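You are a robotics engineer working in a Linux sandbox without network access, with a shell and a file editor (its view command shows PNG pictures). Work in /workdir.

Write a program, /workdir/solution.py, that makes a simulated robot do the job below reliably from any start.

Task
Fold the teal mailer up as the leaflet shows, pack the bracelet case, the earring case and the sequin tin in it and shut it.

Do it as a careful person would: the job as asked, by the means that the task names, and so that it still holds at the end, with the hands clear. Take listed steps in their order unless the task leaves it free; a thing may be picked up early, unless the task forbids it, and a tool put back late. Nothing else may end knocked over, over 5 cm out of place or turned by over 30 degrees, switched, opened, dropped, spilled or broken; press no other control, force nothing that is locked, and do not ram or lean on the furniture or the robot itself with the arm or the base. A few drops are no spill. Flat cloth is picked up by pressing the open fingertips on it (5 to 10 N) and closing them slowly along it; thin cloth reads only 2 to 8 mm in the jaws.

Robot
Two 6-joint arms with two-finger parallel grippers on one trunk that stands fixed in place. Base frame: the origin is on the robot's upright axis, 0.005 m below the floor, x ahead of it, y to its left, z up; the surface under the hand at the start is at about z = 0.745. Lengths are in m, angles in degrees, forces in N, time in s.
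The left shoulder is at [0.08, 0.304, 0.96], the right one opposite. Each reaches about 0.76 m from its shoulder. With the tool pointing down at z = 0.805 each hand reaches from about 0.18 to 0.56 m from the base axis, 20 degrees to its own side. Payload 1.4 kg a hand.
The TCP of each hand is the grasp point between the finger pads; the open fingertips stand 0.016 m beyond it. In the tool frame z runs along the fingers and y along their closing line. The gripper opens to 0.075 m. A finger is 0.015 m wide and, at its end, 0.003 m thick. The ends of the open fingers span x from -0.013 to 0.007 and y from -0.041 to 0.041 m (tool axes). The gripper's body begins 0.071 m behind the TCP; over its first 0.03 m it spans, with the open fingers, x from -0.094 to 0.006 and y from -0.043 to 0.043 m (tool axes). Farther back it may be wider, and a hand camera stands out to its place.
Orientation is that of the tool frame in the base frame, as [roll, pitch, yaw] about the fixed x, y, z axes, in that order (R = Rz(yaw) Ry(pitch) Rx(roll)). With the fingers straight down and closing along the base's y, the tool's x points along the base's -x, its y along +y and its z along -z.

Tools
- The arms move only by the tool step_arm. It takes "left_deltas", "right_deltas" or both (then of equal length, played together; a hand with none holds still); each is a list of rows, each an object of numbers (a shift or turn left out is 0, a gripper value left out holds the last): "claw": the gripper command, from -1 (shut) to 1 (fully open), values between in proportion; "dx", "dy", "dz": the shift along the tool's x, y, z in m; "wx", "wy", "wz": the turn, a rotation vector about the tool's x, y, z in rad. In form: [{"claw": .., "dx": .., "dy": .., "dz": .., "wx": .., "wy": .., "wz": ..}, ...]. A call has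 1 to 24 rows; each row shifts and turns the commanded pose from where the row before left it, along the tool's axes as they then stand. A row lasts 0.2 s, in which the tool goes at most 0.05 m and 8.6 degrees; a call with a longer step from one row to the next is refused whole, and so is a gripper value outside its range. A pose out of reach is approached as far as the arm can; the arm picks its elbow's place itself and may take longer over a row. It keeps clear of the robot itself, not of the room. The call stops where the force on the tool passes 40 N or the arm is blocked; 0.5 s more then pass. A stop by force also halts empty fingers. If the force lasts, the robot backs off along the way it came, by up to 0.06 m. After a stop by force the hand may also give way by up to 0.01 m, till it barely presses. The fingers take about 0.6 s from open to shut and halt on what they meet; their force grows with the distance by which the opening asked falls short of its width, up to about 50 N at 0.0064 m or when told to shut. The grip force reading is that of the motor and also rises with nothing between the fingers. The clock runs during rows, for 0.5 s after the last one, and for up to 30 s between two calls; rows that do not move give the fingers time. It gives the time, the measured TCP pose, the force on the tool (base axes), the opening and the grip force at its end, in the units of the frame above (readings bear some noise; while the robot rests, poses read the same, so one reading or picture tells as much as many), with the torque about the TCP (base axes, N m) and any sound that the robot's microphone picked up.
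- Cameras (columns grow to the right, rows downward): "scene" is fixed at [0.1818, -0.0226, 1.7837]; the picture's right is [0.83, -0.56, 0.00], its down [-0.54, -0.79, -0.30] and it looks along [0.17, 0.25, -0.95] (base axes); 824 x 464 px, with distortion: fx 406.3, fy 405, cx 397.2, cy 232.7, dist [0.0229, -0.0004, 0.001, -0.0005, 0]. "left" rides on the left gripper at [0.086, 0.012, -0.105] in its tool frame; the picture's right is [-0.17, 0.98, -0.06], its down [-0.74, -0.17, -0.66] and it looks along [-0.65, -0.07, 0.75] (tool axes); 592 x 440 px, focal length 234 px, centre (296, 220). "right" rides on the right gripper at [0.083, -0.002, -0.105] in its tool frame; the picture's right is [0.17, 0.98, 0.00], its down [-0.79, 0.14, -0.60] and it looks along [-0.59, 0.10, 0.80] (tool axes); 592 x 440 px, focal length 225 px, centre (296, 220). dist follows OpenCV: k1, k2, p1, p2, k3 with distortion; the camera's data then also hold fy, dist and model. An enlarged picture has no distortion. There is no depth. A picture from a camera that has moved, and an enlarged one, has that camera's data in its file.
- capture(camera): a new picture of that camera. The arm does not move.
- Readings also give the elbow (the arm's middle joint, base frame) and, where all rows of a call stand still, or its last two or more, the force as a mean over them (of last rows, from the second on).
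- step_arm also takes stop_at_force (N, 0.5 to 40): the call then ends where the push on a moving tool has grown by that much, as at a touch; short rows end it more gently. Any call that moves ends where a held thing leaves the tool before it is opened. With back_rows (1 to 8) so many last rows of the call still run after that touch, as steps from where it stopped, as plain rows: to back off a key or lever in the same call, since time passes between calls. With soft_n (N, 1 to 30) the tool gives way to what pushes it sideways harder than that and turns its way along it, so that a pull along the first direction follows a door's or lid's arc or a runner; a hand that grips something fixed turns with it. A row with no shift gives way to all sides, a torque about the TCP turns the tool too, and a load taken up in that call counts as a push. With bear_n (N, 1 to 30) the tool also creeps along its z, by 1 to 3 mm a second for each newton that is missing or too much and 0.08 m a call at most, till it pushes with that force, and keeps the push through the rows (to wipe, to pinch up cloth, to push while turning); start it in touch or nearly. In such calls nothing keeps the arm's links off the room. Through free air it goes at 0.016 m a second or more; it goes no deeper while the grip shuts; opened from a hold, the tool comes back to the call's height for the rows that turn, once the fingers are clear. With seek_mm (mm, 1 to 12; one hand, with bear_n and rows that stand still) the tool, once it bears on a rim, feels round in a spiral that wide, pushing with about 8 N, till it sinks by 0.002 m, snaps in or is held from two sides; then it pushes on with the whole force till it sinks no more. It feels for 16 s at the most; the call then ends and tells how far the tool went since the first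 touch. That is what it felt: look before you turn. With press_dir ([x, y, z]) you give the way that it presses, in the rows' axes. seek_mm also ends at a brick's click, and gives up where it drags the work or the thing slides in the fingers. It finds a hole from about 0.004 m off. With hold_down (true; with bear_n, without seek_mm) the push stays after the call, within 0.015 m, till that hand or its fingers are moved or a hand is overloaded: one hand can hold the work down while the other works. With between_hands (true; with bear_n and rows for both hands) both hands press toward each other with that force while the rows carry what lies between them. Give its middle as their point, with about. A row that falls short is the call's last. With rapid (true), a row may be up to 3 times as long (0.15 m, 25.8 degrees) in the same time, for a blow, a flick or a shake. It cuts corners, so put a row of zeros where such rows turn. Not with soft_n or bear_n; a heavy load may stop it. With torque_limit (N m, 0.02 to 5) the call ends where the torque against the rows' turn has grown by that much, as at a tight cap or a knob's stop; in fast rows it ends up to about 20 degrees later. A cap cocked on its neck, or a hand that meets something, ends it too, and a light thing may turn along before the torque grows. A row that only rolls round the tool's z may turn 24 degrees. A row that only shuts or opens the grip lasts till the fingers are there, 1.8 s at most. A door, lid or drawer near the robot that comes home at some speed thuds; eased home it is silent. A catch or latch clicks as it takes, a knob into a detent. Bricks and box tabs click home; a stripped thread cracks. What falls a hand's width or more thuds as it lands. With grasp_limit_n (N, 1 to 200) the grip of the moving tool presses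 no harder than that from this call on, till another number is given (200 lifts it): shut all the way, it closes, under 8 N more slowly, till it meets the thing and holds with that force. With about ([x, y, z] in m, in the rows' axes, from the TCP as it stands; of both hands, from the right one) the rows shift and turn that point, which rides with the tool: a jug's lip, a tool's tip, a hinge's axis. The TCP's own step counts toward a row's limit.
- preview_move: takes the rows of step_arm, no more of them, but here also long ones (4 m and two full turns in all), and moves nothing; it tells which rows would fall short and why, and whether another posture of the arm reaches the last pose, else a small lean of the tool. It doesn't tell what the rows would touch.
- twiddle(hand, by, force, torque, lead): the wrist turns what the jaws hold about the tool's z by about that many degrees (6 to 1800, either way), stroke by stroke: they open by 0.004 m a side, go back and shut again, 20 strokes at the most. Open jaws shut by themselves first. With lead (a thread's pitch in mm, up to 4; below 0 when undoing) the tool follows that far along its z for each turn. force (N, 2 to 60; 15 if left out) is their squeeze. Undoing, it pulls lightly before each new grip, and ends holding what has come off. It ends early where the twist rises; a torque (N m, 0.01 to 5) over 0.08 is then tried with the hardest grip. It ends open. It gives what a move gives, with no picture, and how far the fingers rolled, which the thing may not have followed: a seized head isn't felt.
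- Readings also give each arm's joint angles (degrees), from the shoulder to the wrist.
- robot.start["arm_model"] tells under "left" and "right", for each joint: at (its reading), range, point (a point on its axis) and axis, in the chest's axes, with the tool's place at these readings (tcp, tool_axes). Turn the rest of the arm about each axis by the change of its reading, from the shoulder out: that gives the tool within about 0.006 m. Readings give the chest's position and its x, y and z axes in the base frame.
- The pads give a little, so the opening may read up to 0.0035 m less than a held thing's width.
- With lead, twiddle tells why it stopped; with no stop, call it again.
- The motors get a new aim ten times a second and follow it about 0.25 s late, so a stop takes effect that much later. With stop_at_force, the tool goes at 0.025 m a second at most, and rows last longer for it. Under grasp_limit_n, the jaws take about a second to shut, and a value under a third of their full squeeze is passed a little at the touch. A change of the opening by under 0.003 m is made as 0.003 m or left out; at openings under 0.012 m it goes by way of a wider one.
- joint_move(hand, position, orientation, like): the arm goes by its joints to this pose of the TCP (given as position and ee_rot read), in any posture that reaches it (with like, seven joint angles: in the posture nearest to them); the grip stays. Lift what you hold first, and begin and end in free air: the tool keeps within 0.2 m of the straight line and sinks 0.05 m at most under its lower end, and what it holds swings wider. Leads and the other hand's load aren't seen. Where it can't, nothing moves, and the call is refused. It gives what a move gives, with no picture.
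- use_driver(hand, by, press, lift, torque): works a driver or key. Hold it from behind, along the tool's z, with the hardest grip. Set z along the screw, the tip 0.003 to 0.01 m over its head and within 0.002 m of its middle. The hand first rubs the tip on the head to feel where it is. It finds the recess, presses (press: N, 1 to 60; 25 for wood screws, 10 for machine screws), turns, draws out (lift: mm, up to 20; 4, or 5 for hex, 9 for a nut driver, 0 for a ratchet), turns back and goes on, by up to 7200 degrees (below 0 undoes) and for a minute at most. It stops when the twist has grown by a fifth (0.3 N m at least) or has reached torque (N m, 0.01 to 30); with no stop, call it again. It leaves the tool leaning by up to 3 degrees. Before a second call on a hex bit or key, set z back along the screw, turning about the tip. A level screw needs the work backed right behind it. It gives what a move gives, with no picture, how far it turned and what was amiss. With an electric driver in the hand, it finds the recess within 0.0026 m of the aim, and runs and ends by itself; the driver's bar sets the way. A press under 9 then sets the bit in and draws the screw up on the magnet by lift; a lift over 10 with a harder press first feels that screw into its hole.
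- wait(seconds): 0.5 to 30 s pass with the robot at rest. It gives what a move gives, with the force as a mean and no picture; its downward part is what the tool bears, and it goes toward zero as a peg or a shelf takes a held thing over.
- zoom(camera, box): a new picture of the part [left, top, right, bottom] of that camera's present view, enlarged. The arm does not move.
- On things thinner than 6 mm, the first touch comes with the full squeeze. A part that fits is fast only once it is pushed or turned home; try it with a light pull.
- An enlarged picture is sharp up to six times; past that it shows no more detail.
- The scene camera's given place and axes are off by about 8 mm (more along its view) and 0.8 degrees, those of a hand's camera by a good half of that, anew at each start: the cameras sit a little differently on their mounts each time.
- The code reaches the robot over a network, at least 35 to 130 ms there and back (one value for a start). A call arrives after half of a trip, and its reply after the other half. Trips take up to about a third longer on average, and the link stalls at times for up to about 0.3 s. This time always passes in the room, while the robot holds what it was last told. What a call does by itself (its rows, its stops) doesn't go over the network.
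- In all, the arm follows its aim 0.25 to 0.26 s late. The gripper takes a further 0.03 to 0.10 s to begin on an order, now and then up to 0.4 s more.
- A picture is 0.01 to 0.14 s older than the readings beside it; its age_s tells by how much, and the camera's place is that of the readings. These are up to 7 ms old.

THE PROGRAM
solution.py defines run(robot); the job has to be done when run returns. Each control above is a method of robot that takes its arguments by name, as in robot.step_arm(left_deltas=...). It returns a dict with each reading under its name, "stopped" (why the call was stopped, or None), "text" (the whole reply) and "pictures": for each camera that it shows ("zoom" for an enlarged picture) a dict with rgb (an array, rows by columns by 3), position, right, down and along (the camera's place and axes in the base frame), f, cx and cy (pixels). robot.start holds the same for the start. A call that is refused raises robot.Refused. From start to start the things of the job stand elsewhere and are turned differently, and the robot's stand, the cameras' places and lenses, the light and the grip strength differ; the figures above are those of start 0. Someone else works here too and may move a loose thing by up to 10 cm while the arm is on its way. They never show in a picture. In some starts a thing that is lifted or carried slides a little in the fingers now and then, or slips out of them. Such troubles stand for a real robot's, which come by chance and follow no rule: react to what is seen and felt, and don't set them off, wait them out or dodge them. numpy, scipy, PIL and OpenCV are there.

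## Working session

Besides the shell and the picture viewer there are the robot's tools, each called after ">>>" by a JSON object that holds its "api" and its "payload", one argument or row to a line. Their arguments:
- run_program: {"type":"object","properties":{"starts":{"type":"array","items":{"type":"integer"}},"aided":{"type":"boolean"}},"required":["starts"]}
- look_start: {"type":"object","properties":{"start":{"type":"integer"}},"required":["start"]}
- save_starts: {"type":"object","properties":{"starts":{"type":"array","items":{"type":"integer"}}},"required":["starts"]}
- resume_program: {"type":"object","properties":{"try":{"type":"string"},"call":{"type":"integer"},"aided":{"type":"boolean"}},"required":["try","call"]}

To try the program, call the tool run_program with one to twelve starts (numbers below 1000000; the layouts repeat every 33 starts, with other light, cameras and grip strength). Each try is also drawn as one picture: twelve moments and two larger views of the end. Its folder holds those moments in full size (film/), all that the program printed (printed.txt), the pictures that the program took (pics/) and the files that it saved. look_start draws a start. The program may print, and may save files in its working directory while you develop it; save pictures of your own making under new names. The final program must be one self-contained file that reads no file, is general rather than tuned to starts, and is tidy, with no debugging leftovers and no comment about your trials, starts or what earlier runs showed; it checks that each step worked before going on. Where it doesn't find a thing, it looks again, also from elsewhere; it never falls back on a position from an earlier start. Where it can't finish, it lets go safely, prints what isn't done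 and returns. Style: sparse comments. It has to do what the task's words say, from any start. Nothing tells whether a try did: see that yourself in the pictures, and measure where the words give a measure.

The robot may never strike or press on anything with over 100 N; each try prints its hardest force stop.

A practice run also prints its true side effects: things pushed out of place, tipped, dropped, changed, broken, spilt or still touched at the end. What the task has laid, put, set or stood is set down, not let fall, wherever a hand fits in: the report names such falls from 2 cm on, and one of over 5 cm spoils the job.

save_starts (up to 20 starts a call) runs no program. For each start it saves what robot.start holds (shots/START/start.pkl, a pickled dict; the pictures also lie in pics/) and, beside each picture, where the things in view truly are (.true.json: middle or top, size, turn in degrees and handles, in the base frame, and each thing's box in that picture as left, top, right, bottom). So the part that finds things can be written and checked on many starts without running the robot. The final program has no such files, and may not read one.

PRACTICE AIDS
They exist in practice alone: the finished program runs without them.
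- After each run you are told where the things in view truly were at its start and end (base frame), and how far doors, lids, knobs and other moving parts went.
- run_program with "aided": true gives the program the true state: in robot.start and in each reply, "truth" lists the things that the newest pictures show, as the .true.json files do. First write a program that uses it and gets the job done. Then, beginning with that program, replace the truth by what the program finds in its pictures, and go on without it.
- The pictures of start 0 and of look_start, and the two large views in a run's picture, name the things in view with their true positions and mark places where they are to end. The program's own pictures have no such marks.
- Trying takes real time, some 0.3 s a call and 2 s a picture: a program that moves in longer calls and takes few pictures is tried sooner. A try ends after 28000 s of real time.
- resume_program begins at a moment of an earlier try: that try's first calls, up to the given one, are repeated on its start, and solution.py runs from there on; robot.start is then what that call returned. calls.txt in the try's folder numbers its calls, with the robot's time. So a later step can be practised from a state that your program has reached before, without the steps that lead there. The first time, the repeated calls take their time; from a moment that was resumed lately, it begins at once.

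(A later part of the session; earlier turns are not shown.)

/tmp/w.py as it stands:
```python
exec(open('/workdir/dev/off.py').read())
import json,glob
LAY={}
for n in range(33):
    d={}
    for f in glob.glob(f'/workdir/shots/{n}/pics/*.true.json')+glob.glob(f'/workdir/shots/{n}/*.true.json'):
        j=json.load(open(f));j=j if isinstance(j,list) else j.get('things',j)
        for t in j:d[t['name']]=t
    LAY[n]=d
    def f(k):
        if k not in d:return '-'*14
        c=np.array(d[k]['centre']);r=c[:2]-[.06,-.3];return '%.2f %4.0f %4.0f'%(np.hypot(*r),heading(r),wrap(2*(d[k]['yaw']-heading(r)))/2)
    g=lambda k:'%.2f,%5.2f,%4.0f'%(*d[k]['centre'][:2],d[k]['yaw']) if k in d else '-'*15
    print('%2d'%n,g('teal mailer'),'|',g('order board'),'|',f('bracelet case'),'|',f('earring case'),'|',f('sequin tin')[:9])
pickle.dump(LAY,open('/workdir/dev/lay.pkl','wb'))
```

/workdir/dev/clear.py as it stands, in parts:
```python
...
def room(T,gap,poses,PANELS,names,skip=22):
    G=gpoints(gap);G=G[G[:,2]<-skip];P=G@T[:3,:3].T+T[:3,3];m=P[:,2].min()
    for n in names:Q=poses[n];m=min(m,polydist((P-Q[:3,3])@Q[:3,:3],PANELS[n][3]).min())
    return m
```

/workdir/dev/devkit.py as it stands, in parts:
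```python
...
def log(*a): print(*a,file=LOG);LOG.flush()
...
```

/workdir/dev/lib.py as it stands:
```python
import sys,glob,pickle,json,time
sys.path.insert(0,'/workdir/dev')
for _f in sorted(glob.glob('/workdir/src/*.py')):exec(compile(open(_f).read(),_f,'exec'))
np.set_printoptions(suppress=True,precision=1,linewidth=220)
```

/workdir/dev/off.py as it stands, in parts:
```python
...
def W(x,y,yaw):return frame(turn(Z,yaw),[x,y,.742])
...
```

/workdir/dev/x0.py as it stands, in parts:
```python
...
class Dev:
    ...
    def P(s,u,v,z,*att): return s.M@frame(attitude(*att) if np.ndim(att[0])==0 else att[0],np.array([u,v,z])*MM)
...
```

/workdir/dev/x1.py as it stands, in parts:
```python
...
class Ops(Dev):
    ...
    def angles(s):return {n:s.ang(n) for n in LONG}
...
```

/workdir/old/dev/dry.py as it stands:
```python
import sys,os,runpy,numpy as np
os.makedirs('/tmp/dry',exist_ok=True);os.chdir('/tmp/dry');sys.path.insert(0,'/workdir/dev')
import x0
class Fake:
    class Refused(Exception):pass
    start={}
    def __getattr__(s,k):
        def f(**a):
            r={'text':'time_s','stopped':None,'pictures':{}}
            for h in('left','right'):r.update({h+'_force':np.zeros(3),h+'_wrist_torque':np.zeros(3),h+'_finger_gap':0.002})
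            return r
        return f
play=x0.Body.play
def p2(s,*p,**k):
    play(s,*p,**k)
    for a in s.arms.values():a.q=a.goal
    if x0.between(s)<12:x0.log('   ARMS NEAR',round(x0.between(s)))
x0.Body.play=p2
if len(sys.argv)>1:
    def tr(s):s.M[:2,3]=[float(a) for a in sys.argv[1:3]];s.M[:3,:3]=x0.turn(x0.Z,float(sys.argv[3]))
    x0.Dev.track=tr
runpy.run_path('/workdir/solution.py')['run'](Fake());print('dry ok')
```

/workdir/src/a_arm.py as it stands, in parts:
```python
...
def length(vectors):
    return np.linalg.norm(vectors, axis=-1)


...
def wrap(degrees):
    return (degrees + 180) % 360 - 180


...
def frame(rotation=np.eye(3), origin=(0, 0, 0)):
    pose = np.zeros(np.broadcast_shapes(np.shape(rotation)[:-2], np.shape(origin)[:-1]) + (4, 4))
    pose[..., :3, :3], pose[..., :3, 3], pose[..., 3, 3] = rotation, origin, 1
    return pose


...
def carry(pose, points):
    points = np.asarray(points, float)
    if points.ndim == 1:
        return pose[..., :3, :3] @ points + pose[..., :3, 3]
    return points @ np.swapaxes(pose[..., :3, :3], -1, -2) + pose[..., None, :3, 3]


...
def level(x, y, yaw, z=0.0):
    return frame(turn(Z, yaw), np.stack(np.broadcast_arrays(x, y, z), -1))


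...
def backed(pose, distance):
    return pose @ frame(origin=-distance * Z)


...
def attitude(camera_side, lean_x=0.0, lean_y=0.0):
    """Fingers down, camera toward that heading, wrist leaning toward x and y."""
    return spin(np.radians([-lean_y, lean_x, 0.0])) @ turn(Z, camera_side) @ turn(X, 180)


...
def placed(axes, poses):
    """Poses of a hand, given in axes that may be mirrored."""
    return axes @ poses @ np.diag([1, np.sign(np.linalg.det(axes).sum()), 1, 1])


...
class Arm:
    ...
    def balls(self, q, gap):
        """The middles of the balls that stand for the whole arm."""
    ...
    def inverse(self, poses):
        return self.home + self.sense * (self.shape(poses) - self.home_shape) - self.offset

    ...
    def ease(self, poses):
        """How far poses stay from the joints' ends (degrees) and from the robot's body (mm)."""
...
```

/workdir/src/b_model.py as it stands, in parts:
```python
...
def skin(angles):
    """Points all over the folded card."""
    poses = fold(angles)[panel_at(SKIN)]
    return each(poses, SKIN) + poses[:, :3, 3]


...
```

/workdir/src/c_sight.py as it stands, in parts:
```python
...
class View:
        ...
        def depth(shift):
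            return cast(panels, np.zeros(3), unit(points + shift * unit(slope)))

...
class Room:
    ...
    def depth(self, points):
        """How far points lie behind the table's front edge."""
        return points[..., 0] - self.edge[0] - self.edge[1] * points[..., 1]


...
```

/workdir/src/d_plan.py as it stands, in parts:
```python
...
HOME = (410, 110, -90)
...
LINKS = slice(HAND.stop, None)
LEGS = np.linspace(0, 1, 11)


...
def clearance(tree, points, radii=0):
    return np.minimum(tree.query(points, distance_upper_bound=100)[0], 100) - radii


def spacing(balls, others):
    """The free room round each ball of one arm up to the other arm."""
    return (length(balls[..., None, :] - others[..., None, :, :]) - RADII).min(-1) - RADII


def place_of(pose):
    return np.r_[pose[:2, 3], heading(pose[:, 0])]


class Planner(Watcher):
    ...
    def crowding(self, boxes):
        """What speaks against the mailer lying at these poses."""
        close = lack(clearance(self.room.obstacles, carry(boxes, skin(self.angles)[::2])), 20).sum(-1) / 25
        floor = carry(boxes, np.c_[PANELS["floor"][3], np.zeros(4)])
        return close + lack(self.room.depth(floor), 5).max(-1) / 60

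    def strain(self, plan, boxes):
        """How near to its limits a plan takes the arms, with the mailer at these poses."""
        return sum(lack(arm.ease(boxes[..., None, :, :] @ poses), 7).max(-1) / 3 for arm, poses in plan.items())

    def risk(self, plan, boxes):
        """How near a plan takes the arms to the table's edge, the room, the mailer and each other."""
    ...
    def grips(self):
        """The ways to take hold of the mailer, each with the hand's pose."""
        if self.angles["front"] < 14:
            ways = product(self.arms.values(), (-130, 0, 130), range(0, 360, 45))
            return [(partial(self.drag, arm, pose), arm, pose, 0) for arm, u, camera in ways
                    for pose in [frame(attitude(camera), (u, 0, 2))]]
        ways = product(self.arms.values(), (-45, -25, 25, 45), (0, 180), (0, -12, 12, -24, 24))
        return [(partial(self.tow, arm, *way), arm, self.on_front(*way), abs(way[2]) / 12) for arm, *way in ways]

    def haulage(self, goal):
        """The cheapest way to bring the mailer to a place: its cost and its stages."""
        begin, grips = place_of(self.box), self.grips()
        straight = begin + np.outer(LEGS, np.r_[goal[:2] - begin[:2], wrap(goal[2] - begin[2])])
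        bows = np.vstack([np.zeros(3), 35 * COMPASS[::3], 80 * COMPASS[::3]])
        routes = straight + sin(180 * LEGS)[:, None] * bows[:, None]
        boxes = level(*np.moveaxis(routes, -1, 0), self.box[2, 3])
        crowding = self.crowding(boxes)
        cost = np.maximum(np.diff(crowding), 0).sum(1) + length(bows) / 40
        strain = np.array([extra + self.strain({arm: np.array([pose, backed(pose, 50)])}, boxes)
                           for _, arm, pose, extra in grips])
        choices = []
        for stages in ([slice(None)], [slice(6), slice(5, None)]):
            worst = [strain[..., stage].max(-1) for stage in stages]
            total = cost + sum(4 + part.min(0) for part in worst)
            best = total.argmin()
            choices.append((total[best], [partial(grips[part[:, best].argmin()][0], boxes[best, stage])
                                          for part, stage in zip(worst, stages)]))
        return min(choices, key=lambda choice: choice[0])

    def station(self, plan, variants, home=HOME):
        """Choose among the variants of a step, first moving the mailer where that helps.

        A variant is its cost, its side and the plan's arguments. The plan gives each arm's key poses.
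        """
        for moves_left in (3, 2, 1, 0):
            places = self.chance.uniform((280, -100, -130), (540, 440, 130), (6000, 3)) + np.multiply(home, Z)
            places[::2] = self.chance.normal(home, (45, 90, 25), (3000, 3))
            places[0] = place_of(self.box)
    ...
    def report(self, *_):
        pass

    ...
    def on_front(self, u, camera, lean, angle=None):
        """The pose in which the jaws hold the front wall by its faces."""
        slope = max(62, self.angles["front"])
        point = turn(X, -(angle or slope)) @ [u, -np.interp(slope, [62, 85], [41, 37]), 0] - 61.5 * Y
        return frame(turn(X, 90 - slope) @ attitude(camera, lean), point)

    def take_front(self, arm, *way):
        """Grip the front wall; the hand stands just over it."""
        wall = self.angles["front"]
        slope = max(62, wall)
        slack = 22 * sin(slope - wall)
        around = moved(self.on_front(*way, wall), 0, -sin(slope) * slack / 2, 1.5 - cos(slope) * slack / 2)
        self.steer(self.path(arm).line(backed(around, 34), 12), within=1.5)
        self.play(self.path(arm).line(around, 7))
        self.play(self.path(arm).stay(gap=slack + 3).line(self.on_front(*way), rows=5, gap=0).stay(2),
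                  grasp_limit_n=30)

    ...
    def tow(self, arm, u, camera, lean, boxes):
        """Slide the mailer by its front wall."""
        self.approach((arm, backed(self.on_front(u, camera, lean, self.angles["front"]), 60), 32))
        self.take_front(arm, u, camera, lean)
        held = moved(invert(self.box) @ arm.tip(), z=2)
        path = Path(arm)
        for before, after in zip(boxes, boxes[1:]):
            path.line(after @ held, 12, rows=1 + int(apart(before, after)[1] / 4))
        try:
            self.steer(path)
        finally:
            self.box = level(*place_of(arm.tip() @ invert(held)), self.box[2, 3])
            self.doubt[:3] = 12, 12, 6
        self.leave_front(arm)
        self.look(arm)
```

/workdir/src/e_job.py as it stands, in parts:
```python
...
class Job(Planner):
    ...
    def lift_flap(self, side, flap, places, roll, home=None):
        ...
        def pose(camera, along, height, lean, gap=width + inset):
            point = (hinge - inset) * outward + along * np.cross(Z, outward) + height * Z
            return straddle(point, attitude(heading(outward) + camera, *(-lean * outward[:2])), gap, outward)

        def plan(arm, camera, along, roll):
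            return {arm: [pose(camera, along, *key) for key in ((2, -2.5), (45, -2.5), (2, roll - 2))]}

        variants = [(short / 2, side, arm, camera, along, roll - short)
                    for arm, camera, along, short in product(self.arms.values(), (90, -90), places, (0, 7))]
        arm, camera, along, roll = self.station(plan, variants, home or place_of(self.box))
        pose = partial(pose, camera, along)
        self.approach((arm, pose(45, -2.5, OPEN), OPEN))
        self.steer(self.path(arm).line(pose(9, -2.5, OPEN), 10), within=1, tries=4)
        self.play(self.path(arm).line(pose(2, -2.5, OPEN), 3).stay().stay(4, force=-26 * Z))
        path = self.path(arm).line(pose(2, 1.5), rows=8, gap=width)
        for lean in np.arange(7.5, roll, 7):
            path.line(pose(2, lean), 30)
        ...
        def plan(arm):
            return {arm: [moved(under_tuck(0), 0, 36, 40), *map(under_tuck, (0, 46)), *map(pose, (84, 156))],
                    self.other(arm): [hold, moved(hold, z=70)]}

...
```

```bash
        self.play(self.path(arm).unload().stay(4, gap=40).line(moved(self.on_side(0, 95), x=-4)), grasp_limit_n=200)
        self.doubt[:3] = 12, 12, 5
        if self.clicked:
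            self.locked.add(self.side)
        else:
            self.expect(20, outer=60, top=55, inner=60)
        self.look(arm)

    def grasps(self, name):
        """Poses in which a hand could grip the thing where it lies, with their leans and costs."""
        period = THINGS[name][2]
        yaws, leans = (values.ravel() for values in np.meshgrid(range(0, 360, period), range(-40, 31, 5)))
        poses = self.things[name] @ frame(turn(Z, yaws) @ turn(Y, leans) @ attitude(0), 4.5 * Z)
        return poses, leans

    def pack(self, name):
        arm, self.side = self.right, "right"
        width = THINGS[name][1]
        u, v, camera, tilt, span = SLOTS[name]

        def slot(lean):
            return frame(turn(X, tilt) @ turn(Z, camera) @ attitude(0, lean), (u, v, 5 + width / 2 * sin(tilt)))

        def plan():
            return {arm: [backed(slot(lean), height) for lean in span for height in (0, 85)]}

        def grasp():
            poses, leans = self.grasps(name)
            ease = np.minimum(arm.ease(poses), arm.ease(moved(poses, z=70)))
            best = np.argmin(lack(ease, 5) + (leans - np.clip(leans, *span)) ** 2 / 10 + abs(leans - span[1]) / 50)
            return poses[best], np.clip(leans[best], *span)

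        self.station(plan, [(0, "right")])
        self.park(self.other(arm))
        self.travel(arm, moved(grasp()[0], z=70), width + 22)
        if not self.note_thing(name, [self.hand_view(arm)]):
            raise Trouble(f"the {name} is not in sight")
        pose, lean = grasp()
        self.steer(Path(arm).line(moved(pose, z=25), 12), within=1.5, tries=3)
        self.play(Path(arm).line(pose, 5))
        self.play(Path(arm).stay(5, gap=0), grasp_limit_n=12)
        if abs(self.opening(arm) - width) > 5:
            raise Trouble(f"the {name} is not in the jaws")
        self.play(Path(arm).shift(z=70, step=12))
        self.travel(arm, placed(self.axes, backed(slot(lean), 85)), bulk=25)
        self.look(arm)
        self.steer(self.path(arm).line(backed(slot(lean), 70)), within=1.5)
        self.steer(self.path(arm).line(backed(slot(lean), 20), 10), within=1.5)
        self.play(self.path(arm).line(slot(lean), 4).stay(2))
        self.play(self.path(arm).stay(3, gap=width + 8))
        self.play(self.path(arm).back(85, step=12))
        self.packed.add(name)
        self.look(arm)

    def astride_tuck(self, tuck, lid, lean, u=45, reach=44, outside=0, slack=0):
        """The pose and opening with one finger on the tuck flap and one behind the lid."""
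        point = self.spot("tuck", u, 243.9 + reach, 1.5 + outside, tuck=tuck, lid=lid)
        hinge = self.spot("lid", u, 243.9, HALF_CARD, lid=lid) - point
        _, jaws, up = turn(X, lean).T
        normal = turn(X, self.angle("back") + lid) @ Z
        gap = max(hinge @ jaws, hinge @ normal / (jaws @ normal) if hinge @ up > 0 else 0)
        gap = np.clip(gap + slack, 0, OPEN)
        return straddle(point, turn(X, lean) @ attitude(0), gap, Y), gap

    def fold_tuck(self):
        """Tip the tuck flap forward in the throat of the open jaws, then pinch it onto the lid."""
        def throat(angle, above=0, ahead=0):
            begin = min(self.angle("tuck"), 50)
            lid, lean = np.interp(angle, [begin, 70], [self.angle("lid"), -10]), np.interp(angle, [begin, 60], [8, 21])
            point = self.spot("tuck", 45, 300, tuck=angle, lid=lid) - (2 + ahead) * Y
            return backed(straddle(point, turn(X, lean) @ attitude(0), OPEN, Y), above - 87)

        def pinch(angle, outside=0):
            lid = np.interp(angle, [min(self.angle("tuck"), 100), 120], [self.angle("lid"), 8])
            return self.astride_tuck(angle, lid, 8, outside=outside, slack=np.interp(angle, [105, 130], [14, 0]))

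        def plan(arm):
            over = throat(20, 38, 25)
            return {arm: [moved(over, x=150), over, throat(115), pinch(56, 18)[0], pinch(178)[0]]}

        arm, = self.station(plan, [(0, side, arm) for side, arm in self.arms.items()])
        if self.angle("tuck") < 50:
            self.approach((arm, moved(throat(self.angle("tuck"), 38, 25), x=150), OPEN))
            begin = self.angle("tuck")
            self.steer(self.path(arm).line(throat(begin, 38, 25)).line(throat(begin, 10, 3), 10))
            path = self.path(arm)
            for angle in np.linspace(begin + 20, 118, 7):
                path.line(throat(angle), rows=4, force=(0, 0.5, -4))
            for angle in np.linspace(118, 50, 8)[1:]:
                path.line(throat(angle), rows=2, relax=True)
            self.play(path.line(throat(50, 60)))
            self.expect(12, tuck=52)
            self.look(arm)
        else:
            self.approach((arm, backed(pinch(self.angle("tuck"), 18)[0], 25), OPEN))
        begin = self.angle("tuck")
        pose, gap = pinch(begin, 18)
        self.steer(self.path(arm).line(pose, gap=gap))
        path = self.path(arm)
        for angle in np.linspace(begin, 178, 13)[1:]:
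            pose, gap = pinch(angle)
            path.line(pose, rows=3, gap=gap, force=-3 * sin(angle) * Z)
        path.stay(10, gap=0)
        for angle in np.linspace(178, 85, 12)[1:]:
            pose, gap = pinch(angle)
            path.line(pose, rows=2, gap=gap, relax=True)
        self.play(path.shift(z=25), grasp_limit_n=30)
        self.expect(12, tuck=95, lid=0)
        self.look(arm)

    def fold_wing(self, side, goal=178):
        """Bring a wing round from behind and pinch it onto the lid, while the other hand holds the front wall."""
        arm, way = self.arms[side], (-52, 180, -18)
        holder = self.other(arm)

        def pinch(angle, outside=0):
            begin = min(self.angle("wing"), 25)
            outside += np.interp(angle, [0, 90, 160], [9, 5.5, 2.7])
            reach = np.interp(angle, [50, 80, 110, 150], [48, 40, 38, 42])
            lid = np.interp(angle, [begin, begin + 20, 50, 80, 110, 130], [self.angle("lid"), 6, 6, 0, 0, 5])
            point = self.spot("wing", 87.3 + reach, 179.5, outside, wing=angle, lid=lid)
            gap = max(NARROW, reach * sin(angle) - outside * cos(angle) + HALF_CARD
                      + np.interp(angle, [30, 80, 105, 135], [0, 12, 12, 0]))
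            stance = turn(X, np.interp(angle, [20, 70], [22, 5])) @ attitude(180, np.interp(angle, [20, 70], [35, 42]))
            return straddle(point, stance, gap, Y), gap

        def plan():
            first = pinch(self.angle("wing"), 14)[0]
            return {arm: [moved(first, 30, -50), first, *(pinch(angle)[0] for angle in (70, 110, goal))],
                    holder: [self.on_front(*way), backed(self.on_front(*way), 55)]}

        self.station(plan, [(0, side)])
        pose, gap = pinch(self.angle("wing"), 14)
        self.approach((arm, moved(pose, 40, -50), gap), (holder, backed(self.on_front(*way), 55), 30))
        self.take_front(holder, *way)
        self.play(self.path(holder).stay(3, force=-16 * Z))
        begin = self.angle("wing")
        pose, gap = pinch(begin, 14)
        self.steer(self.path(arm).line(moved(pose, x=25), gap=gap).line(pose, 12))
        for angles in np.split(np.linspace(begin, goal, 17)[1:], 8):
            path = self.path(arm)
            for angle in angles:
                pose, gap = pinch(angle)
                path.line(pose, gap=gap, force=-1.5 * (sin(angle) * X + max(0, cos(angle)) * Y))
            self.steer(path, tries=1, grasp_limit_n=30)
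        path = self.path(arm).stay(5, gap=0)
        for angle in np.linspace(goal, 70, 12)[1:]:
            pose, gap = pinch(angle)
            path.line(pose, rows=2, gap=gap, relax=True)
        self.play(path.shift(50).shift(0, -60, 20))
        self.leave_front(holder)
        self.expect(12, wing=90, lid=0)
        self.look(arm)

    def shut(self):
        """Swing the lid down with the tuck flap pinched in, let the flap out behind the front wall, and press."""
        def pinch(lid, tuck=120, outside=0, slack=0):
            return self.astride_tuck(tuck, lid, max(8, lid + tuck / 2 - 95), 20, 30, outside, slack)

        def plan(arm):
            first = pinch(self.angle("lid"), self.angle("tuck"), 15, 12)[0]
            return {arm: [backed(first, 20), *(pinch(lid)[0] for lid in (5, 40, 73)), frame(attitude(0), (20, -60, 64))]}

        arm, = self.station(plan, [(0, side, arm) for side, arm in self.arms.items()])
        pose, gap = pinch(self.angle("lid"), self.angle("tuck"), 15, 12)
        self.approach((arm, backed(pose, 20), gap))
        begin = self.angle("lid")
        pose, gap = pinch(begin, self.angle("tuck"), 15, 12)
        self.steer(self.path(arm).line(pose, gap=gap))
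        pose, gap = pinch(begin + 5, 110)
        path = self.path(arm).line(pose, rows=5, gap=gap, force=-4 * Z)
        for lid in np.linspace(begin + 5, 73, 13)[1:]:
            pose, gap = pinch(lid)
            path.line(pose, rows=3, gap=gap, force=-3 * Z)
        self.play(path)
        rear = pose[:3, 3] + turn(X, 38) @ Y * gap / 2

        def on_lid(lid, lean, gap):
            point = self.spot("lid", 20, 124.5 + length(rear[1:] - [61.5, 63]), HALF_CARD, lid=lid)
            return straddle(point, turn(X, lean) @ attitude(0), gap, -Y)

        path = self.path(arm)
        for lid, lean, gap in np.linspace((73, 38, gap), (76, 0, 56), 7)[1:]:
            path.line(on_lid(lid, lean, gap), rows=2, gap=gap)
        self.play(path)
        self.play(self.path(arm).line(on_lid(90, 0, 56), rows=8).stay(12, force=-18 * Z).stay(2))
        self.lift_off(arm)
        self.expect(12, lid=89, tuck=95)
        self.look(arm)

    def steps(self):
        """Each step's name, its work, and the test that it is done."""
        def past(name, angle):
            return lambda: self.angles[name] >= angle

        yield "find the mailer", self.survey, lambda: bool(self.things)
        yield "start the front wall", partial(self.lift_flap, "right", "front", (-35, 35), 52), past("front", 20)
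        for side in SIGN:
            yield f"start the {side} wall", partial(self.lift_flap, side, "inner", (0,), 52), past(side + " inner", 14)
        yield "start the tuck flap", partial(self.lift_flap, "right", "tuck", (-25, 25), 38, SIDEWAYS), past("tuck", 14)
        yield "raise the back wall", self.raise_back, past("back", 80)
        yield "raise the front wall", self.raise_front, past("front", 80)
        for side, end in product(("right", "left"), ("back", "front")):
            yield f"turn the {side} {end} ear in", partial(self.fold_ear, side, end), past(f"{side} {end} ear", 70)
        for side in SIGN:
            yield f"lock the {side} wall", partial(self.fold_side, side), partial(self.locked.__contains__, side)
        for name in THINGS:
            yield f"pack the {name}", partial(self.pack, name), partial(self.packed.__contains__, name)
        yield "fold the tuck flap", self.fold_tuck, past("tuck", 85)
        for side in ("right", "left"):
            yield f"fold the {side} wing", partial(self.fold_wing, side), past(side + " wing", 80)
        yield "shut the lid", self.shut, past("lid", 85)

    def __init__(self, robot):
        super().__init__(robot)
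        self.locked, self.packed = set(), set()
        self.settle(self.left)
        self.settle(self.right)

    def recover(self):
        pass

    def attempt(self, name, work, done):
        for _ in range(3):
            try:
                work()
            except Trouble as trouble:
                print(f"Trying to {name}: {trouble}.")
                self.recover()
            if done():
                return True
        return False


def run(robot):
    job = Job(robot)
    for name, work, done in job.steps():
        if not job.attempt(name, work, done):
            return
E
cat > dev/w.py <<'E'
"""Development wrapper: logging, truth, dumps, checkpoints."""
import os,traceback
exec(open('/workdir/dev/lib.py').read())
from devkit import log,Spy,truthline
LONG={'front':'front wall','back':'back wall','lid':'lid','tuck':'tuck flap'}
for _s in SIGN:
    for k,v in {'front ear':'front ear','back ear':'back ear','outer':'outer wall','top':'wall top','inner':'inner wall','wing':'lid wing'}.items():LONG[f'{_s} {k}']=f'{_s} {v}'
from devkit import SHORT
class Dev(Job):
    TRUTH=True;DUMP=True;STOP=True
    def fresh(s):
        return {t['name']:t for r in s.seen for t in r.get('truth') or []}
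    def hand_view(s,*a,**k):
        v=super().hand_view(*a,**k);s.keep(v,a[0].name);return v
    def scene_view(s,*a,**k):
        v=super().scene_view(*a,**k);s.keep(v,'scene');return v
    def keep(s,v,name):
        s.seen.append({'truth':s.robot.last.get('truth')});p=dict(v.picture);p['rgb']=cv2.imencode('.png',p['rgb'])[1]
        s.shots.append((name,p,v.pose,v.doubt[::3],s.greys[name],s.robot_balls(0),[(a.q,s.opening(a)) for a in s.arms.values()]))
    def dump(s,kind,**k):
        if s.DUMP:pickle.dump(dict(k,shots=s.shots,truth=s.fresh(),step=s.step,side=s.side,shift=s.shift),open(f'{kind}_{s.robot.n:04d}.pkl','wb'))
    def true_box(s,t):return s.shift@level(*np.array(t['centre'][:2])*1e3,t['yaw'],s.z0)
    def survey(s):
        s.seen,s.shots=[],[];super().survey();T=s.fresh()
        if T:
            t=T['teal mailer'];s.z0=t['centre'][2]*1e3
            yaw=heading(np.subtract(T['teal mailer right wall top']['centre'],T['teal mailer left wall top']['centre']))
            s.shift=s.box@invert(level(*np.array(t['centre'][:2])*1e3,yaw,s.z0));log('  box err',s.box[:3,3]-np.array(t['centre'])*1e3,round(wrap(place_of(s.box)[2]-yaw),2),t['foot_top_z'])
        log('  box',place_of(s.box),'edge %d %.2f'%s.room.edge,'things',[n[:3] for n in s.things]);s.dump('survey',box=s.box)
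    def calibrate(s,S):
        e={a:a.eye for a in s.arms.values()};super().calibrate(S)
        E=np.array([(invert(a.tip(q))@s.box@c@invert(a.eye))[:3,3] for a,q,c in S])
        log('  cal',len(S),E.std(0),*[x for a in e for x in(a.offset,(a.eye-e[a])[:3,3])])
    def look(s,*arms):
        s.seen,s.shots=[],[];prior=(s.box,dict(s.angles),s.doubt.copy());fit=super().look(*arms);T=s.fresh();s.dump('look',prior=prior)
        o=f'  #{s.robot.n} '+(truthline(T.values()) if T else '%d,%d y%d '%tuple(place_of(s.box))+' '.join(f'{SHORT[LONG[n]]}={a:.0f}' for n,a in s.angles.items() if abs(a)>2))+f' |{fit.matched},{fit.share:.2f}'
        if 'teal mailer' in T:
            B=s.true_box(T['teal mailer']);e=place_of(invert(B)@s.box);o+=' e%.0f,%.0f,%.0f'%tuple(e)
            if s.TRUTH and (np.abs(e)>[3,3,1.5]).any():s.box=B;o+='!'
        for n in HINGES:
            t=T.get('teal mailer '+LONG[n])
            if t and 'now' in t:
                if abs(s.angles[n]-t['now'])>3.5:o+=f" {SHORT[LONG[n]]}{s.angles[n]-t['now']:+.0f}"
                if s.TRUTH:s.angles[n]=t['now']
        log(o);return fit
    def note_thing(s,name,views):
        ok=super().note_thing(name,views);t=s.robot.truth.get(name)
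        if s.step>0:
            s.shots=s.shots[-len(views):];s.dump('thing',name=name,box=s.box)
            if t and ok:
                e=place_of(invert(s.shift@level(*np.array(t['centre'][:2])*1e3,t['yaw']))@s.things[name]);p=THINGS[name][2];e[2]=(e[2]+p/2)%p-p/2;log('  thing',name,e)
        return ok
    def pack(s,name):
        super().pack(name);t=s.robot.truth.get(name)
        if t:log('  ',name,carry(invert(s.true_box(s.robot.truth['teal mailer']))@s.shift,np.array(t['centre'])*1e3),'tilt',t['tilt'])
    def report(s,staying,best,stages,arguments):
        f=lambda A:[getattr(a,'name',a) for a in A if np.ndim(a)==0]
        log('  station %.0f'%staying,s.side,f(arguments),*(['-> %.0f'%best]+[(f(g.args),place_of(g.args[-1][-1]).astype(int).tolist()) for g in stages] if stages else []))
    def recover(s):
        if s.STOP:raise
        super().recover()
    def save(s):
        r=s.robot;s.robot=None;s.seen,s.shots=[],[];pickle.dump((r.n,r.truth,s.__dict__),open(f'ck{s.step:02d}.pkl','wb'));s.robot=r
def main(robot,ck=None,until=99,cls=Dev,only=None,**flags):
    for k,v in flags.items():setattr(cls,k,v)
    if ck:
        job=cls.__new__(cls);n,T,job.__dict__=pickle.load(open('/workdir/runs/'+ck,'rb'));job.robot=Spy(robot,n);job.robot.truth=T
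        for a in job.arms.values():a.__class__=Arm
    else:job=cls(Spy(robot));job.step=0;job.shift=np.eye(4);job.seen,job.shots=[],[]
    t0=time.time()
    for i,(name,work,done) in list(enumerate(job.steps()))[job.step:until]:
        if only and i not in only:continue
        job.step=i;job.save();log(f'[{i}] {name} #{job.robot.n} t={job.robot.t:.0f} real={time.time()-t0:.0f}')
        try:ok=job.attempt(name,work,done)
        except Exception as e:
            log('FAIL',repr(e),'<'.join(f'{f.name}:{f.lineno}' for f in traceback.extract_tb(e.__traceback__)[::-1][:6]));ok=False
        if not ok:log('STOPPED at',i,name);break
    else:job.step=i+1;job.save();log(f'DONE #{job.robot.n} t={job.robot.t:.0f} real={time.time()-t0:.0f}')
    return job
E
cat > dev/dry.py <<'E'
import sys,os
os.makedirs(f'/tmp/dry{sys.argv[1]}',exist_ok=True);os.chdir(f'/tmp/dry{sys.argv[1]}');sys.path.insert(0,'/workdir/dev')
from w import *
LAY=pickle.load(open('/workdir/dev/lay.pkl','rb'))
EDGES={7:(245,.03),23:(268,.16),26:(175,-.08),6:(181,.01),11:(208,-.04),8:(169,-.09)}
class Fake:
    class Refused(Exception):pass
    def __init__(s,n):s.start=pickle.load(open(f'/workdir/shots/{n}/start.pkl','rb'));s.n=n
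    def __getattr__(s,k):return lambda **a:dict(s.start,text='time_s',stopped=None)
class Dry(Dev):
    DUMP=False
    def save(s):pass
    def note(s,r):
        s.reply=r;s.clicked=True
        for a in s.arms.values():a.q=a.goal
    def opening(s,a):return 45
    def note_thing(s,*a):return True
    def survey(s):
        n=s.robot._r.n;T=LAY[n];t=T['teal mailer'];s.box=level(*np.array(t['centre'][:2])*1e3,t['yaw'],t['centre'][2]*1e3)
        v=View(s.scene,camera_pose(s.scene),(10,.8),s.greys['scene'],s.robot_balls(14));f=Fit([v],s.box,s.angles,FLAT);v.pose=s.box@invert(f.box)@f.cameras[0]
        for k in THINGS:s.things[k]=level(*np.array(T[k]['centre'][:2])*1e3,T[k]['yaw'],s.box[2,3]+8)
        P=np.array([p[:3,3] for p in s.things.values()])
        Room.front_edge=staticmethod((lambda *a:EDGES[n]) if n in EDGES else FE)
        s.room=Room([v],s.box,P);b=T.get('order board')
        if b:
            B=carry(level(*np.array(b['centre'][:2])*1e3,b['yaw'],s.box[2,3]),np.mgrid[-54:55:9,-148:149:8,2:27:24].reshape(3,-1).T);s.room.obstacles=cKDTree(np.vstack([s.room.obstacles.data,B]))
        log('  box',place_of(s.box))
    def look(s,*a):
        if 14<s.angles['front']<25:s.angles['front']=30
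    def travel(s,arm,pose,gap=None,bulk=0):
        s.Q=[];super().travel(arm,pose,gap,bulk);h=np.sqrt(s.hazard(arm,np.array(s.Q),cKDTree(carry(s.box,skin(s.angles))),bulk))
        if h.max()>24:log('  travel',arm.name,(32-h).astype(int))
    def play(s,path,**k):s.Q=[q for q,_,_ in path.rows];super().play(path,**k)
FE=Room.front_edge
for n in eval(sys.argv[2]):log('=== start',n);main(Fake(n),cls=Dry)
E
time python3 dev/dry.py a [12]; cat /tmp/drya/log.txt
```

```text
Trying to start the tuck flap: the left hand cannot reach [261.0, 292.0, 815.0].
=== start 12
[0] find the mailer #2 t=0 real=0
  box [400.  95. -98.]
[1] start the front wall #2 t=0 real=1
  station 36 right ['left', 90, -35, 45] -> 12 (['left'], [378, 229, -98])
  station 5 right ['left', -90, -35, 45]
[2] start the left wall #14 t=0 real=8
  station 0 left ['left', -90, 0, 52]
[3] start the right wall #20 t=0 real=11
  station 0 right ['left', -90, 0, 52]
[4] start the tuck flap #26 t=0 real=14
  station 95 right ['left', 90, -25, 38] -> 8 (['left', -45, 180, 0], [367, 190, 4])
FAIL OutOfReach('the left hand cannot reach [261.0, 292.0, 815.0]') solve:239<travel:127<travel:31<approach:251<tow:303<station:241
STOPPED at 4 start the tuck flap
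real	0m19.096s
user	0m18.511s
sys	0m0.449s
```

```bash
cd /workdir && python3 - <<'E'
s=open('src/d_plan.py').read()
i=s.index('    def station(');j=s.index('    def report(')
s=s[:i]+'''    def rate(self, plan, variants, places, home):
        """The best pairs of a place and a variant: cost, place, side and arguments."""
        boxes = level(*places.T, self.box[2, 3])
        away = (length(places[:, :2] - home[:2]) / 150) ** 2 + (wrap(places[:, 2] - home[2]) / 25) ** 2
        cost = away + self.crowding(boxes)
        fair = np.argsort(cost)[:1500]
        choices = []
        for extra, self.side, *arguments in variants:
            poses = {arm: placed(self.mirror, np.array(keys)) for arm, keys in plan(*arguments).items()}
            total = extra + cost[fair] + self.strain(poses, boxes[fair])
            few = np.argsort(total)[:80]
            total = total[few] + self.risk(poses, boxes[fair[few]])
            choices += [(value, place, self.side, arguments) for value, place in zip(total, places[fair[few]])]
        return sorted(choices, key=lambda choice: choice[0])

    def station(self, plan, variants, home=HOME):
        """Choose among the variants of a step, first moving the mailer where that helps.

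        A variant is its cost, its side and the plan's arguments. The plan gives each arm's key poses.
        """
        for moves_left in (3, 2, 1, 0):
            here = place_of(self.box)
            staying, _, side, arguments = self.rate(plan, variants, here[None], home)[0]
            best, stages = staying - 2, []
            if moves_left and best > HAUL + 1:
                places = self.chance.normal(home, (45, 90, 25), (5000, 3))
                places[::2] = self.chance.uniform((280, -100, home[2] - 100), (540, 440, home[2] + 100), (2500, 3))
                if self.angles["front"] < 14:
                    places[:, 2] = here[2]
                for value, place, *_ in self.rate(plan, variants, places, home)[:36:3]:
                    extra, way = self.haulage(place) if value + HAUL < best else (np.inf, [])
                    if value + extra < best:
                        best, stages = value + extra, way
            self.side = "right" if stages else side
            self.report(staying, best, stages, arguments)
            if not stages:
                return arguments
            for stage in stages:
                stage()

'''+s[j:]
s=s.replace("total = cost + sum(4 + part","total = cost + sum(HAUL + part").replace("LEGS = np.linspace(0, 1, 11)","LEGS = np.linspace(0, 1, 11)\nHAUL = 4")
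s=s.replace('''            return [(partial(self.drag, arm, pose), arm, pose, 0) for arm, u, camera in ways
                    for pose in [frame(attitude(camera), (u, 0, 2))]]''','''            return [(partial(self.drag, arm, pose), {arm: np.array([pose, backed(pose, 50)])}, 2)
                    for arm, u, camera in ways for pose in [frame(attitude(camera), (u, 0, 2))]]''')
s=s.replace('''        return [(partial(self.tow, arm, *way), arm, self.on_front(*way), abs(way[2]) / 12) for arm, *way in ways]''','''        return [(partial(self.tow, arm, *way), {arm: np.array([self.on_front(*way), self.over_front(*way)])},
                 abs(way[2]) / 12) for arm, *way in ways]''')
s=s.replace('''        strain = np.array([extra + self.strain({arm: np.array([pose, backed(pose, 50)])}, boxes)
                           for _, arm, pose, extra in grips])''','''        strain = np.array([extra + self.strain(plan, boxes) for _, plan, extra in grips])''')
s=s.replace("each with the hand's pose.","each with its plan and cost.")
s=s.replace('''    def take_front(''','''    def over_front(self, *way):
        return backed(self.on_front(*way, self.angles["front"]), 50)

    def take_front(''')
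s=s.replace('backed(self.on_front(u, camera, lean, self.angles["front"]), 60)','self.over_front(u, camera, lean)')
open('src/d_plan.py','w').write(s)
s=open('src/e_job.py').read()
s=s.replace("backed(self.on_front(*way), 55)","self.over_front(*way)").replace("places, (0, 7))]","places, (0, 7, 14))]")
open('src/e_job.py','w').write(s)
E
time python3 dev/dry.py a [12]; cat /tmp/drya/log.txt; grep -h "roll [0-9]" runs/03*/log.txt | head
```

```text
=== start 12
[0] find the mailer #2 t=0 real=0
  box [400.  95. -98.]
[1] start the front wall #2 t=0 real=1
  station 7 right ['left', 90, -35, 38]
[2] start the left wall #9 t=0 real=4
  station 0 left ['left', -90, 0, 52]
[3] start the right wall #15 t=0 real=4
  station 66 right ['right', -90, 0, 38] -> 4 (['right', 25, 0, 0], [395, 134, -102])
  station 0 right ['left', -90, 0, 52]
[4] start the tuck flap #30 t=0 real=8
  station 96 right ['left', 90, -25, 38] -> 8 (['left', -25, 180, -24], [394, 183, 4])
  station 0 right ['left', 90, -25, 38]
[5] raise the back wall #43 t=0 real=13
  station 0 left ['left']
[6] raise the front wall #87 t=0 real=14
  station 1215 right ['right'] -> 5 (['left', -45, 180, -12], [428, 115, -91])
  station 0 right ['right']
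  travel left [31 32 32 32 32 32 32 32 32 32 32 32 32 25  6]
[7] turn the right back ear in #128 t=0 real=20
  station 0 right [70, 0]
[8] turn the right front ear in #149 t=0 real=21
  station 140 right [70, 36] -> 7 (['left', -45, 180, 0], [455, 127, -57])
  station 3 right [70, 12]
[9] turn the left back ear in #170 t=0 real=28
  station 80 right [70, 0] -> 4 (['left', -45, 180, 0], [414, 100, -88])
  station 0 left [70, 0]
[10] turn the left front ear in #197 t=0 real=33
  station 4 left [70, 24]
[11] lock the left wall #211 t=0 real=35
  station 53 right [0] -> 25 (['left', -45, 180, 0], [445, 155, -95])
  station 19 left [0]
  travel left [ 32  32  32  32  32  32  29  24  14   5  -3 -10 -14 -15 -18]
[12] lock the right wall #258 t=0 real=47
  station 99 right [16] -> 60 (['left', -45, 180, 0], [405, 142, -82])
  station 56 right [8]
[13] pack the bracelet case #308 t=0 real=60
  station 0 right []
[14] pack the earring case #321 t=0 real=62
  station 0 right []
  travel right [32 32 32 32 32 32 32 32 32 32 32 32 32 32 32 32 32 32 32 32 32 32 32 32 32 19 -1]
[15] pack the sequin tin #335 t=0 real=64
  station 38 right [] -> 4 (['left', -45, 180, 0], [403, 98, -90])
  station 0 right []
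  travel right [32 32 32 32 32 32 32 32 32 32 32 32 32 30 32 32 28 32 30  6]
[16] fold the tuck flap #356 t=0 real=69
  station 1 left ['left']
[17] fold the right wing #365 t=0 real=70
  station 88 right [] -> 4 (['left', -45, 180, 0], [423, 75, -80])
  station 0 right []
[18] fold the left wing #391 t=0 real=76
  station 0 left []
[19] shut the lid #411 t=0 real=78
  station 40 right ['left'] -> 4 (['left', -45, 180, 0], [402, 111, -92])
  station 0 left ['left']
DONE #426 t=0 real=83
#31 roll 35 l at-35,-82,23 err-4,-1,-4 F-0,-4,20 g 60.8 0.1
#41 roll 35 l at-35,-80,23 err-4,-2,-3 F-0,-6,19 g 61.6 4.9
#51 roll 49 l at-181,-0,29 err2,1,-7 F-6,0,22 g 60.2 3.9
#63 roll 49 l at-180,-0,28 err4,3,-6 F-4,-0,24 g 57.6 0.0
#71 roll 28 r at190,-0,19 err2,-2,-5 F5,-2,22 g 62.8 2.4
#81 roll 28 r at190,-0,19 err1,-1,-5 F6,-3,21 g 62.0 3.6
#90 roll 28 r at189,-0,19 err-1,-2,-5 F6,-2,22 g 64.8 5.9
#114 roll 35 l at-25,261,21 err0,-4,-8 F0,5,20 g 58.4 5.8
real	1m24.086s
user	1m22.053s
sys	0m1.884s
```

```bash
cd /workdir && python3 - <<'E'
s=open('dev/w.py').read()
s=s.replace('''    def recover(s):''','''    def station(s,plan,variants,home=HOME):
        A=super().station(plan,variants,home);P={a:placed(s.mirror,np.array(k)) for a,k in plan(*A).items()};B=s.box[None]
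        c=[s.crowding(B)[0],s.strain(P,B)[0],s.risk(P,B)[0]]
        if sum(c)>10:
            card=cKDTree(carry(s.box,skin(s.angles)));W=[a.balls(a.inverse(s.box@p),40) for a,p in P.items()];o=''
            low=lambda n,x,t:f' {n}{x.min():.0f}@{[int(i) for i in np.unravel_index(x.argmin(),x.shape)]}' if x.min()<t else ''
            for (a,p),b in zip(P.items(),W):o+=' '+a.name[0]+':'+low('ease',a.ease(s.box@p),4)+low('room',clearance(s.room.obstacles,b,RADII),10)+low('card',clearance(card,b,RADII)[:,LINKS],7)+low('edge',s.room.depth((s.box@p)[:,:3,3])+999*(p[:,2,3]>=3),48)
            if len(W)==2:o+=low('arms',np.minimum(spacing(W[0],W[1][:1]),spacing(W[1][:1],W[0]))[:,LINKS],14)
            log('    crowd,strain,risk',np.int32(c),o)
        return A
    def recover(s):''')
open('dev/w.py','w').write(s)
E
(python3 dev/dry.py a [12,0] & python3 dev/dry.py b [3,25]; wait); for d in a b; do grep -v "station [0-9] [^>]*$" /tmp/dry$d/log.txt | sed 's/ #[0-9]* t=.*//; s/\(32 \)\+/~ /g' | tr -d "'" | tr '\n' ' ' | sed 's/===/\n===/g; s/\[[0-9]*\] /\n&/g; s/  */ /g' | grep -E "station|===|FAIL"; done
```

```text
Trying to lock the right wall: the right hand cannot reach [528.0, -17.0, 828.0].
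Trying to turn the right front ear in: the right hand cannot reach [368.0, 184.0, 785.0].
Trying to start the tuck flap: the left hand cannot reach [282.0, 276.0, 765.0].
=== start 12 
[3] start the right wall station 66 right [right, -90, 0, 38] -> 4 ([right, 25, 0, 0], [395, 134, -102]) 
[4] start the tuck flap station 96 right [left, 90, -25, 38] -> 8 ([left, -25, 180, -24], [394, 183, 4]) 
[6] raise the front wall station 1215 right [right] -> 5 ([left, -45, 180, -12], [428, 115, -91]) travel left [31 ~ 25 6] 
[8] turn the right front ear in station 140 right [70, 36] -> 7 ([left, -45, 180, 0], [455, 127, -57]) 
[9] turn the left back ear in station 80 right [70, 0] -> 4 ([left, -45, 180, 0], [414, 100, -88]) 
[11] lock the left wall station 53 right 
[0] -> 25 ([left, -45, 180, 0], [445, 155, -95]) station 19 left 
[12] lock the right wall station 99 right 
[16] -> 60 ([left, -45, 180, 0], [405, 142, -82]) station 56 right 
[15] pack the sequin tin station 38 right 
[17] fold the right wing station 88 right 
[19] shut the lid station 40 right [left] -> 4 ([left, -45, 180, 0], [402, 111, -92]) DONE 
=== start 0 
[2] start the left wall station 562 right [left, -90, 0, 52] -> 5 ([left, 45, 180, 0], [333, 374, -51]) 
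[4] start the tuck flap station 85 right [left, 90, 25, 38] -> 7 ([left, 45, 180, -12], [362, 179, 4]) FAIL OutOfReach(the left hand cannot reach [282.0, 276.0, 765.0]) solve:239<line:299<take_front:300<tow:311<station:245<station:60 STOPPED at 4 start the tuck flap 
=== start 3 
[1] start the front wall station 11 right [left, -90, -35, 38] 
[4] start the tuck flap station 98 right [left, 90, -25, 38] -> 5 ([left, -25, 180, -12], [378, 175, 4]) 
[6] raise the front wall station 1477 right [left] -> 5 ([left, -45, 180, -12], [440, 161, -76]) travel right [~ 27 6] 
[7] turn the right back ear in station 79 right [70, 0] -> 4 ([left, -45, 180, 0], [409, 163, -91]) 
[8] turn the right front ear in station 239 right [70, 36] -> 8 ([left, -45, 180, 0], [439, 179, -63]) 
[9] turn the left back ear in station 80 right [70, 0] -> 4 ([left, -45, 180, 0], [404, 170, -88]) 
[11] lock the left wall station 34 right 
[0] -> 14 ([left, -45, 0, 0], [437, 184, -97]) station 10 left [-8] 
[12] lock the right wall station 112 right 
[16] -> 83 ([left, -45, 180, 0], [417, 148, -55]) station 79 right [-16] crowd,strain,risk [ 0 0 75] r: room2@[1, 14] l: arms-6@[7, 0] FAIL OutOfReach(the right hand cannot reach [528.0, -17.0, 828.0]) solve:239<travel:128<travel:31<flatten_top:320<fold_side:297<attempt:592 STOPPED at 12 lock the right wall 
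=== start 25 
[4] start the tuck flap station 106 right [left, 90, -25, 38] -> 48 ([left, 45, 0, -24], [403, 316, -61]) ([left, -25, 180, -12], [393, 193, 2]) 
[6] raise the front wall station 1033 right [right] -> 25 ([right, -45, 180, 0], [434, 229, -45]) station 21 right [right] crowd,strain,risk [ 0 16 0] r: l: ease-0@
[7] turn the right back ear in station 129 right [70, 0] -> 6 ([left, -45, 180, 0], [375, 280, -92]) travel left [~ 23 6] 
[8] turn the right front ear in station 513 right [50, 36] -> 19 ([left, -45, 180, 0], [360, 262, -56]) station 14 right [70, 36] FAIL OutOfReach(the right hand cannot reach [368.0, 184.0, 785.0]) solve:239<line:299<turn_front_ear:246<fold_ear:208<attempt:592<attempt:595 STOPPED at 8 turn the right front ear in 
```

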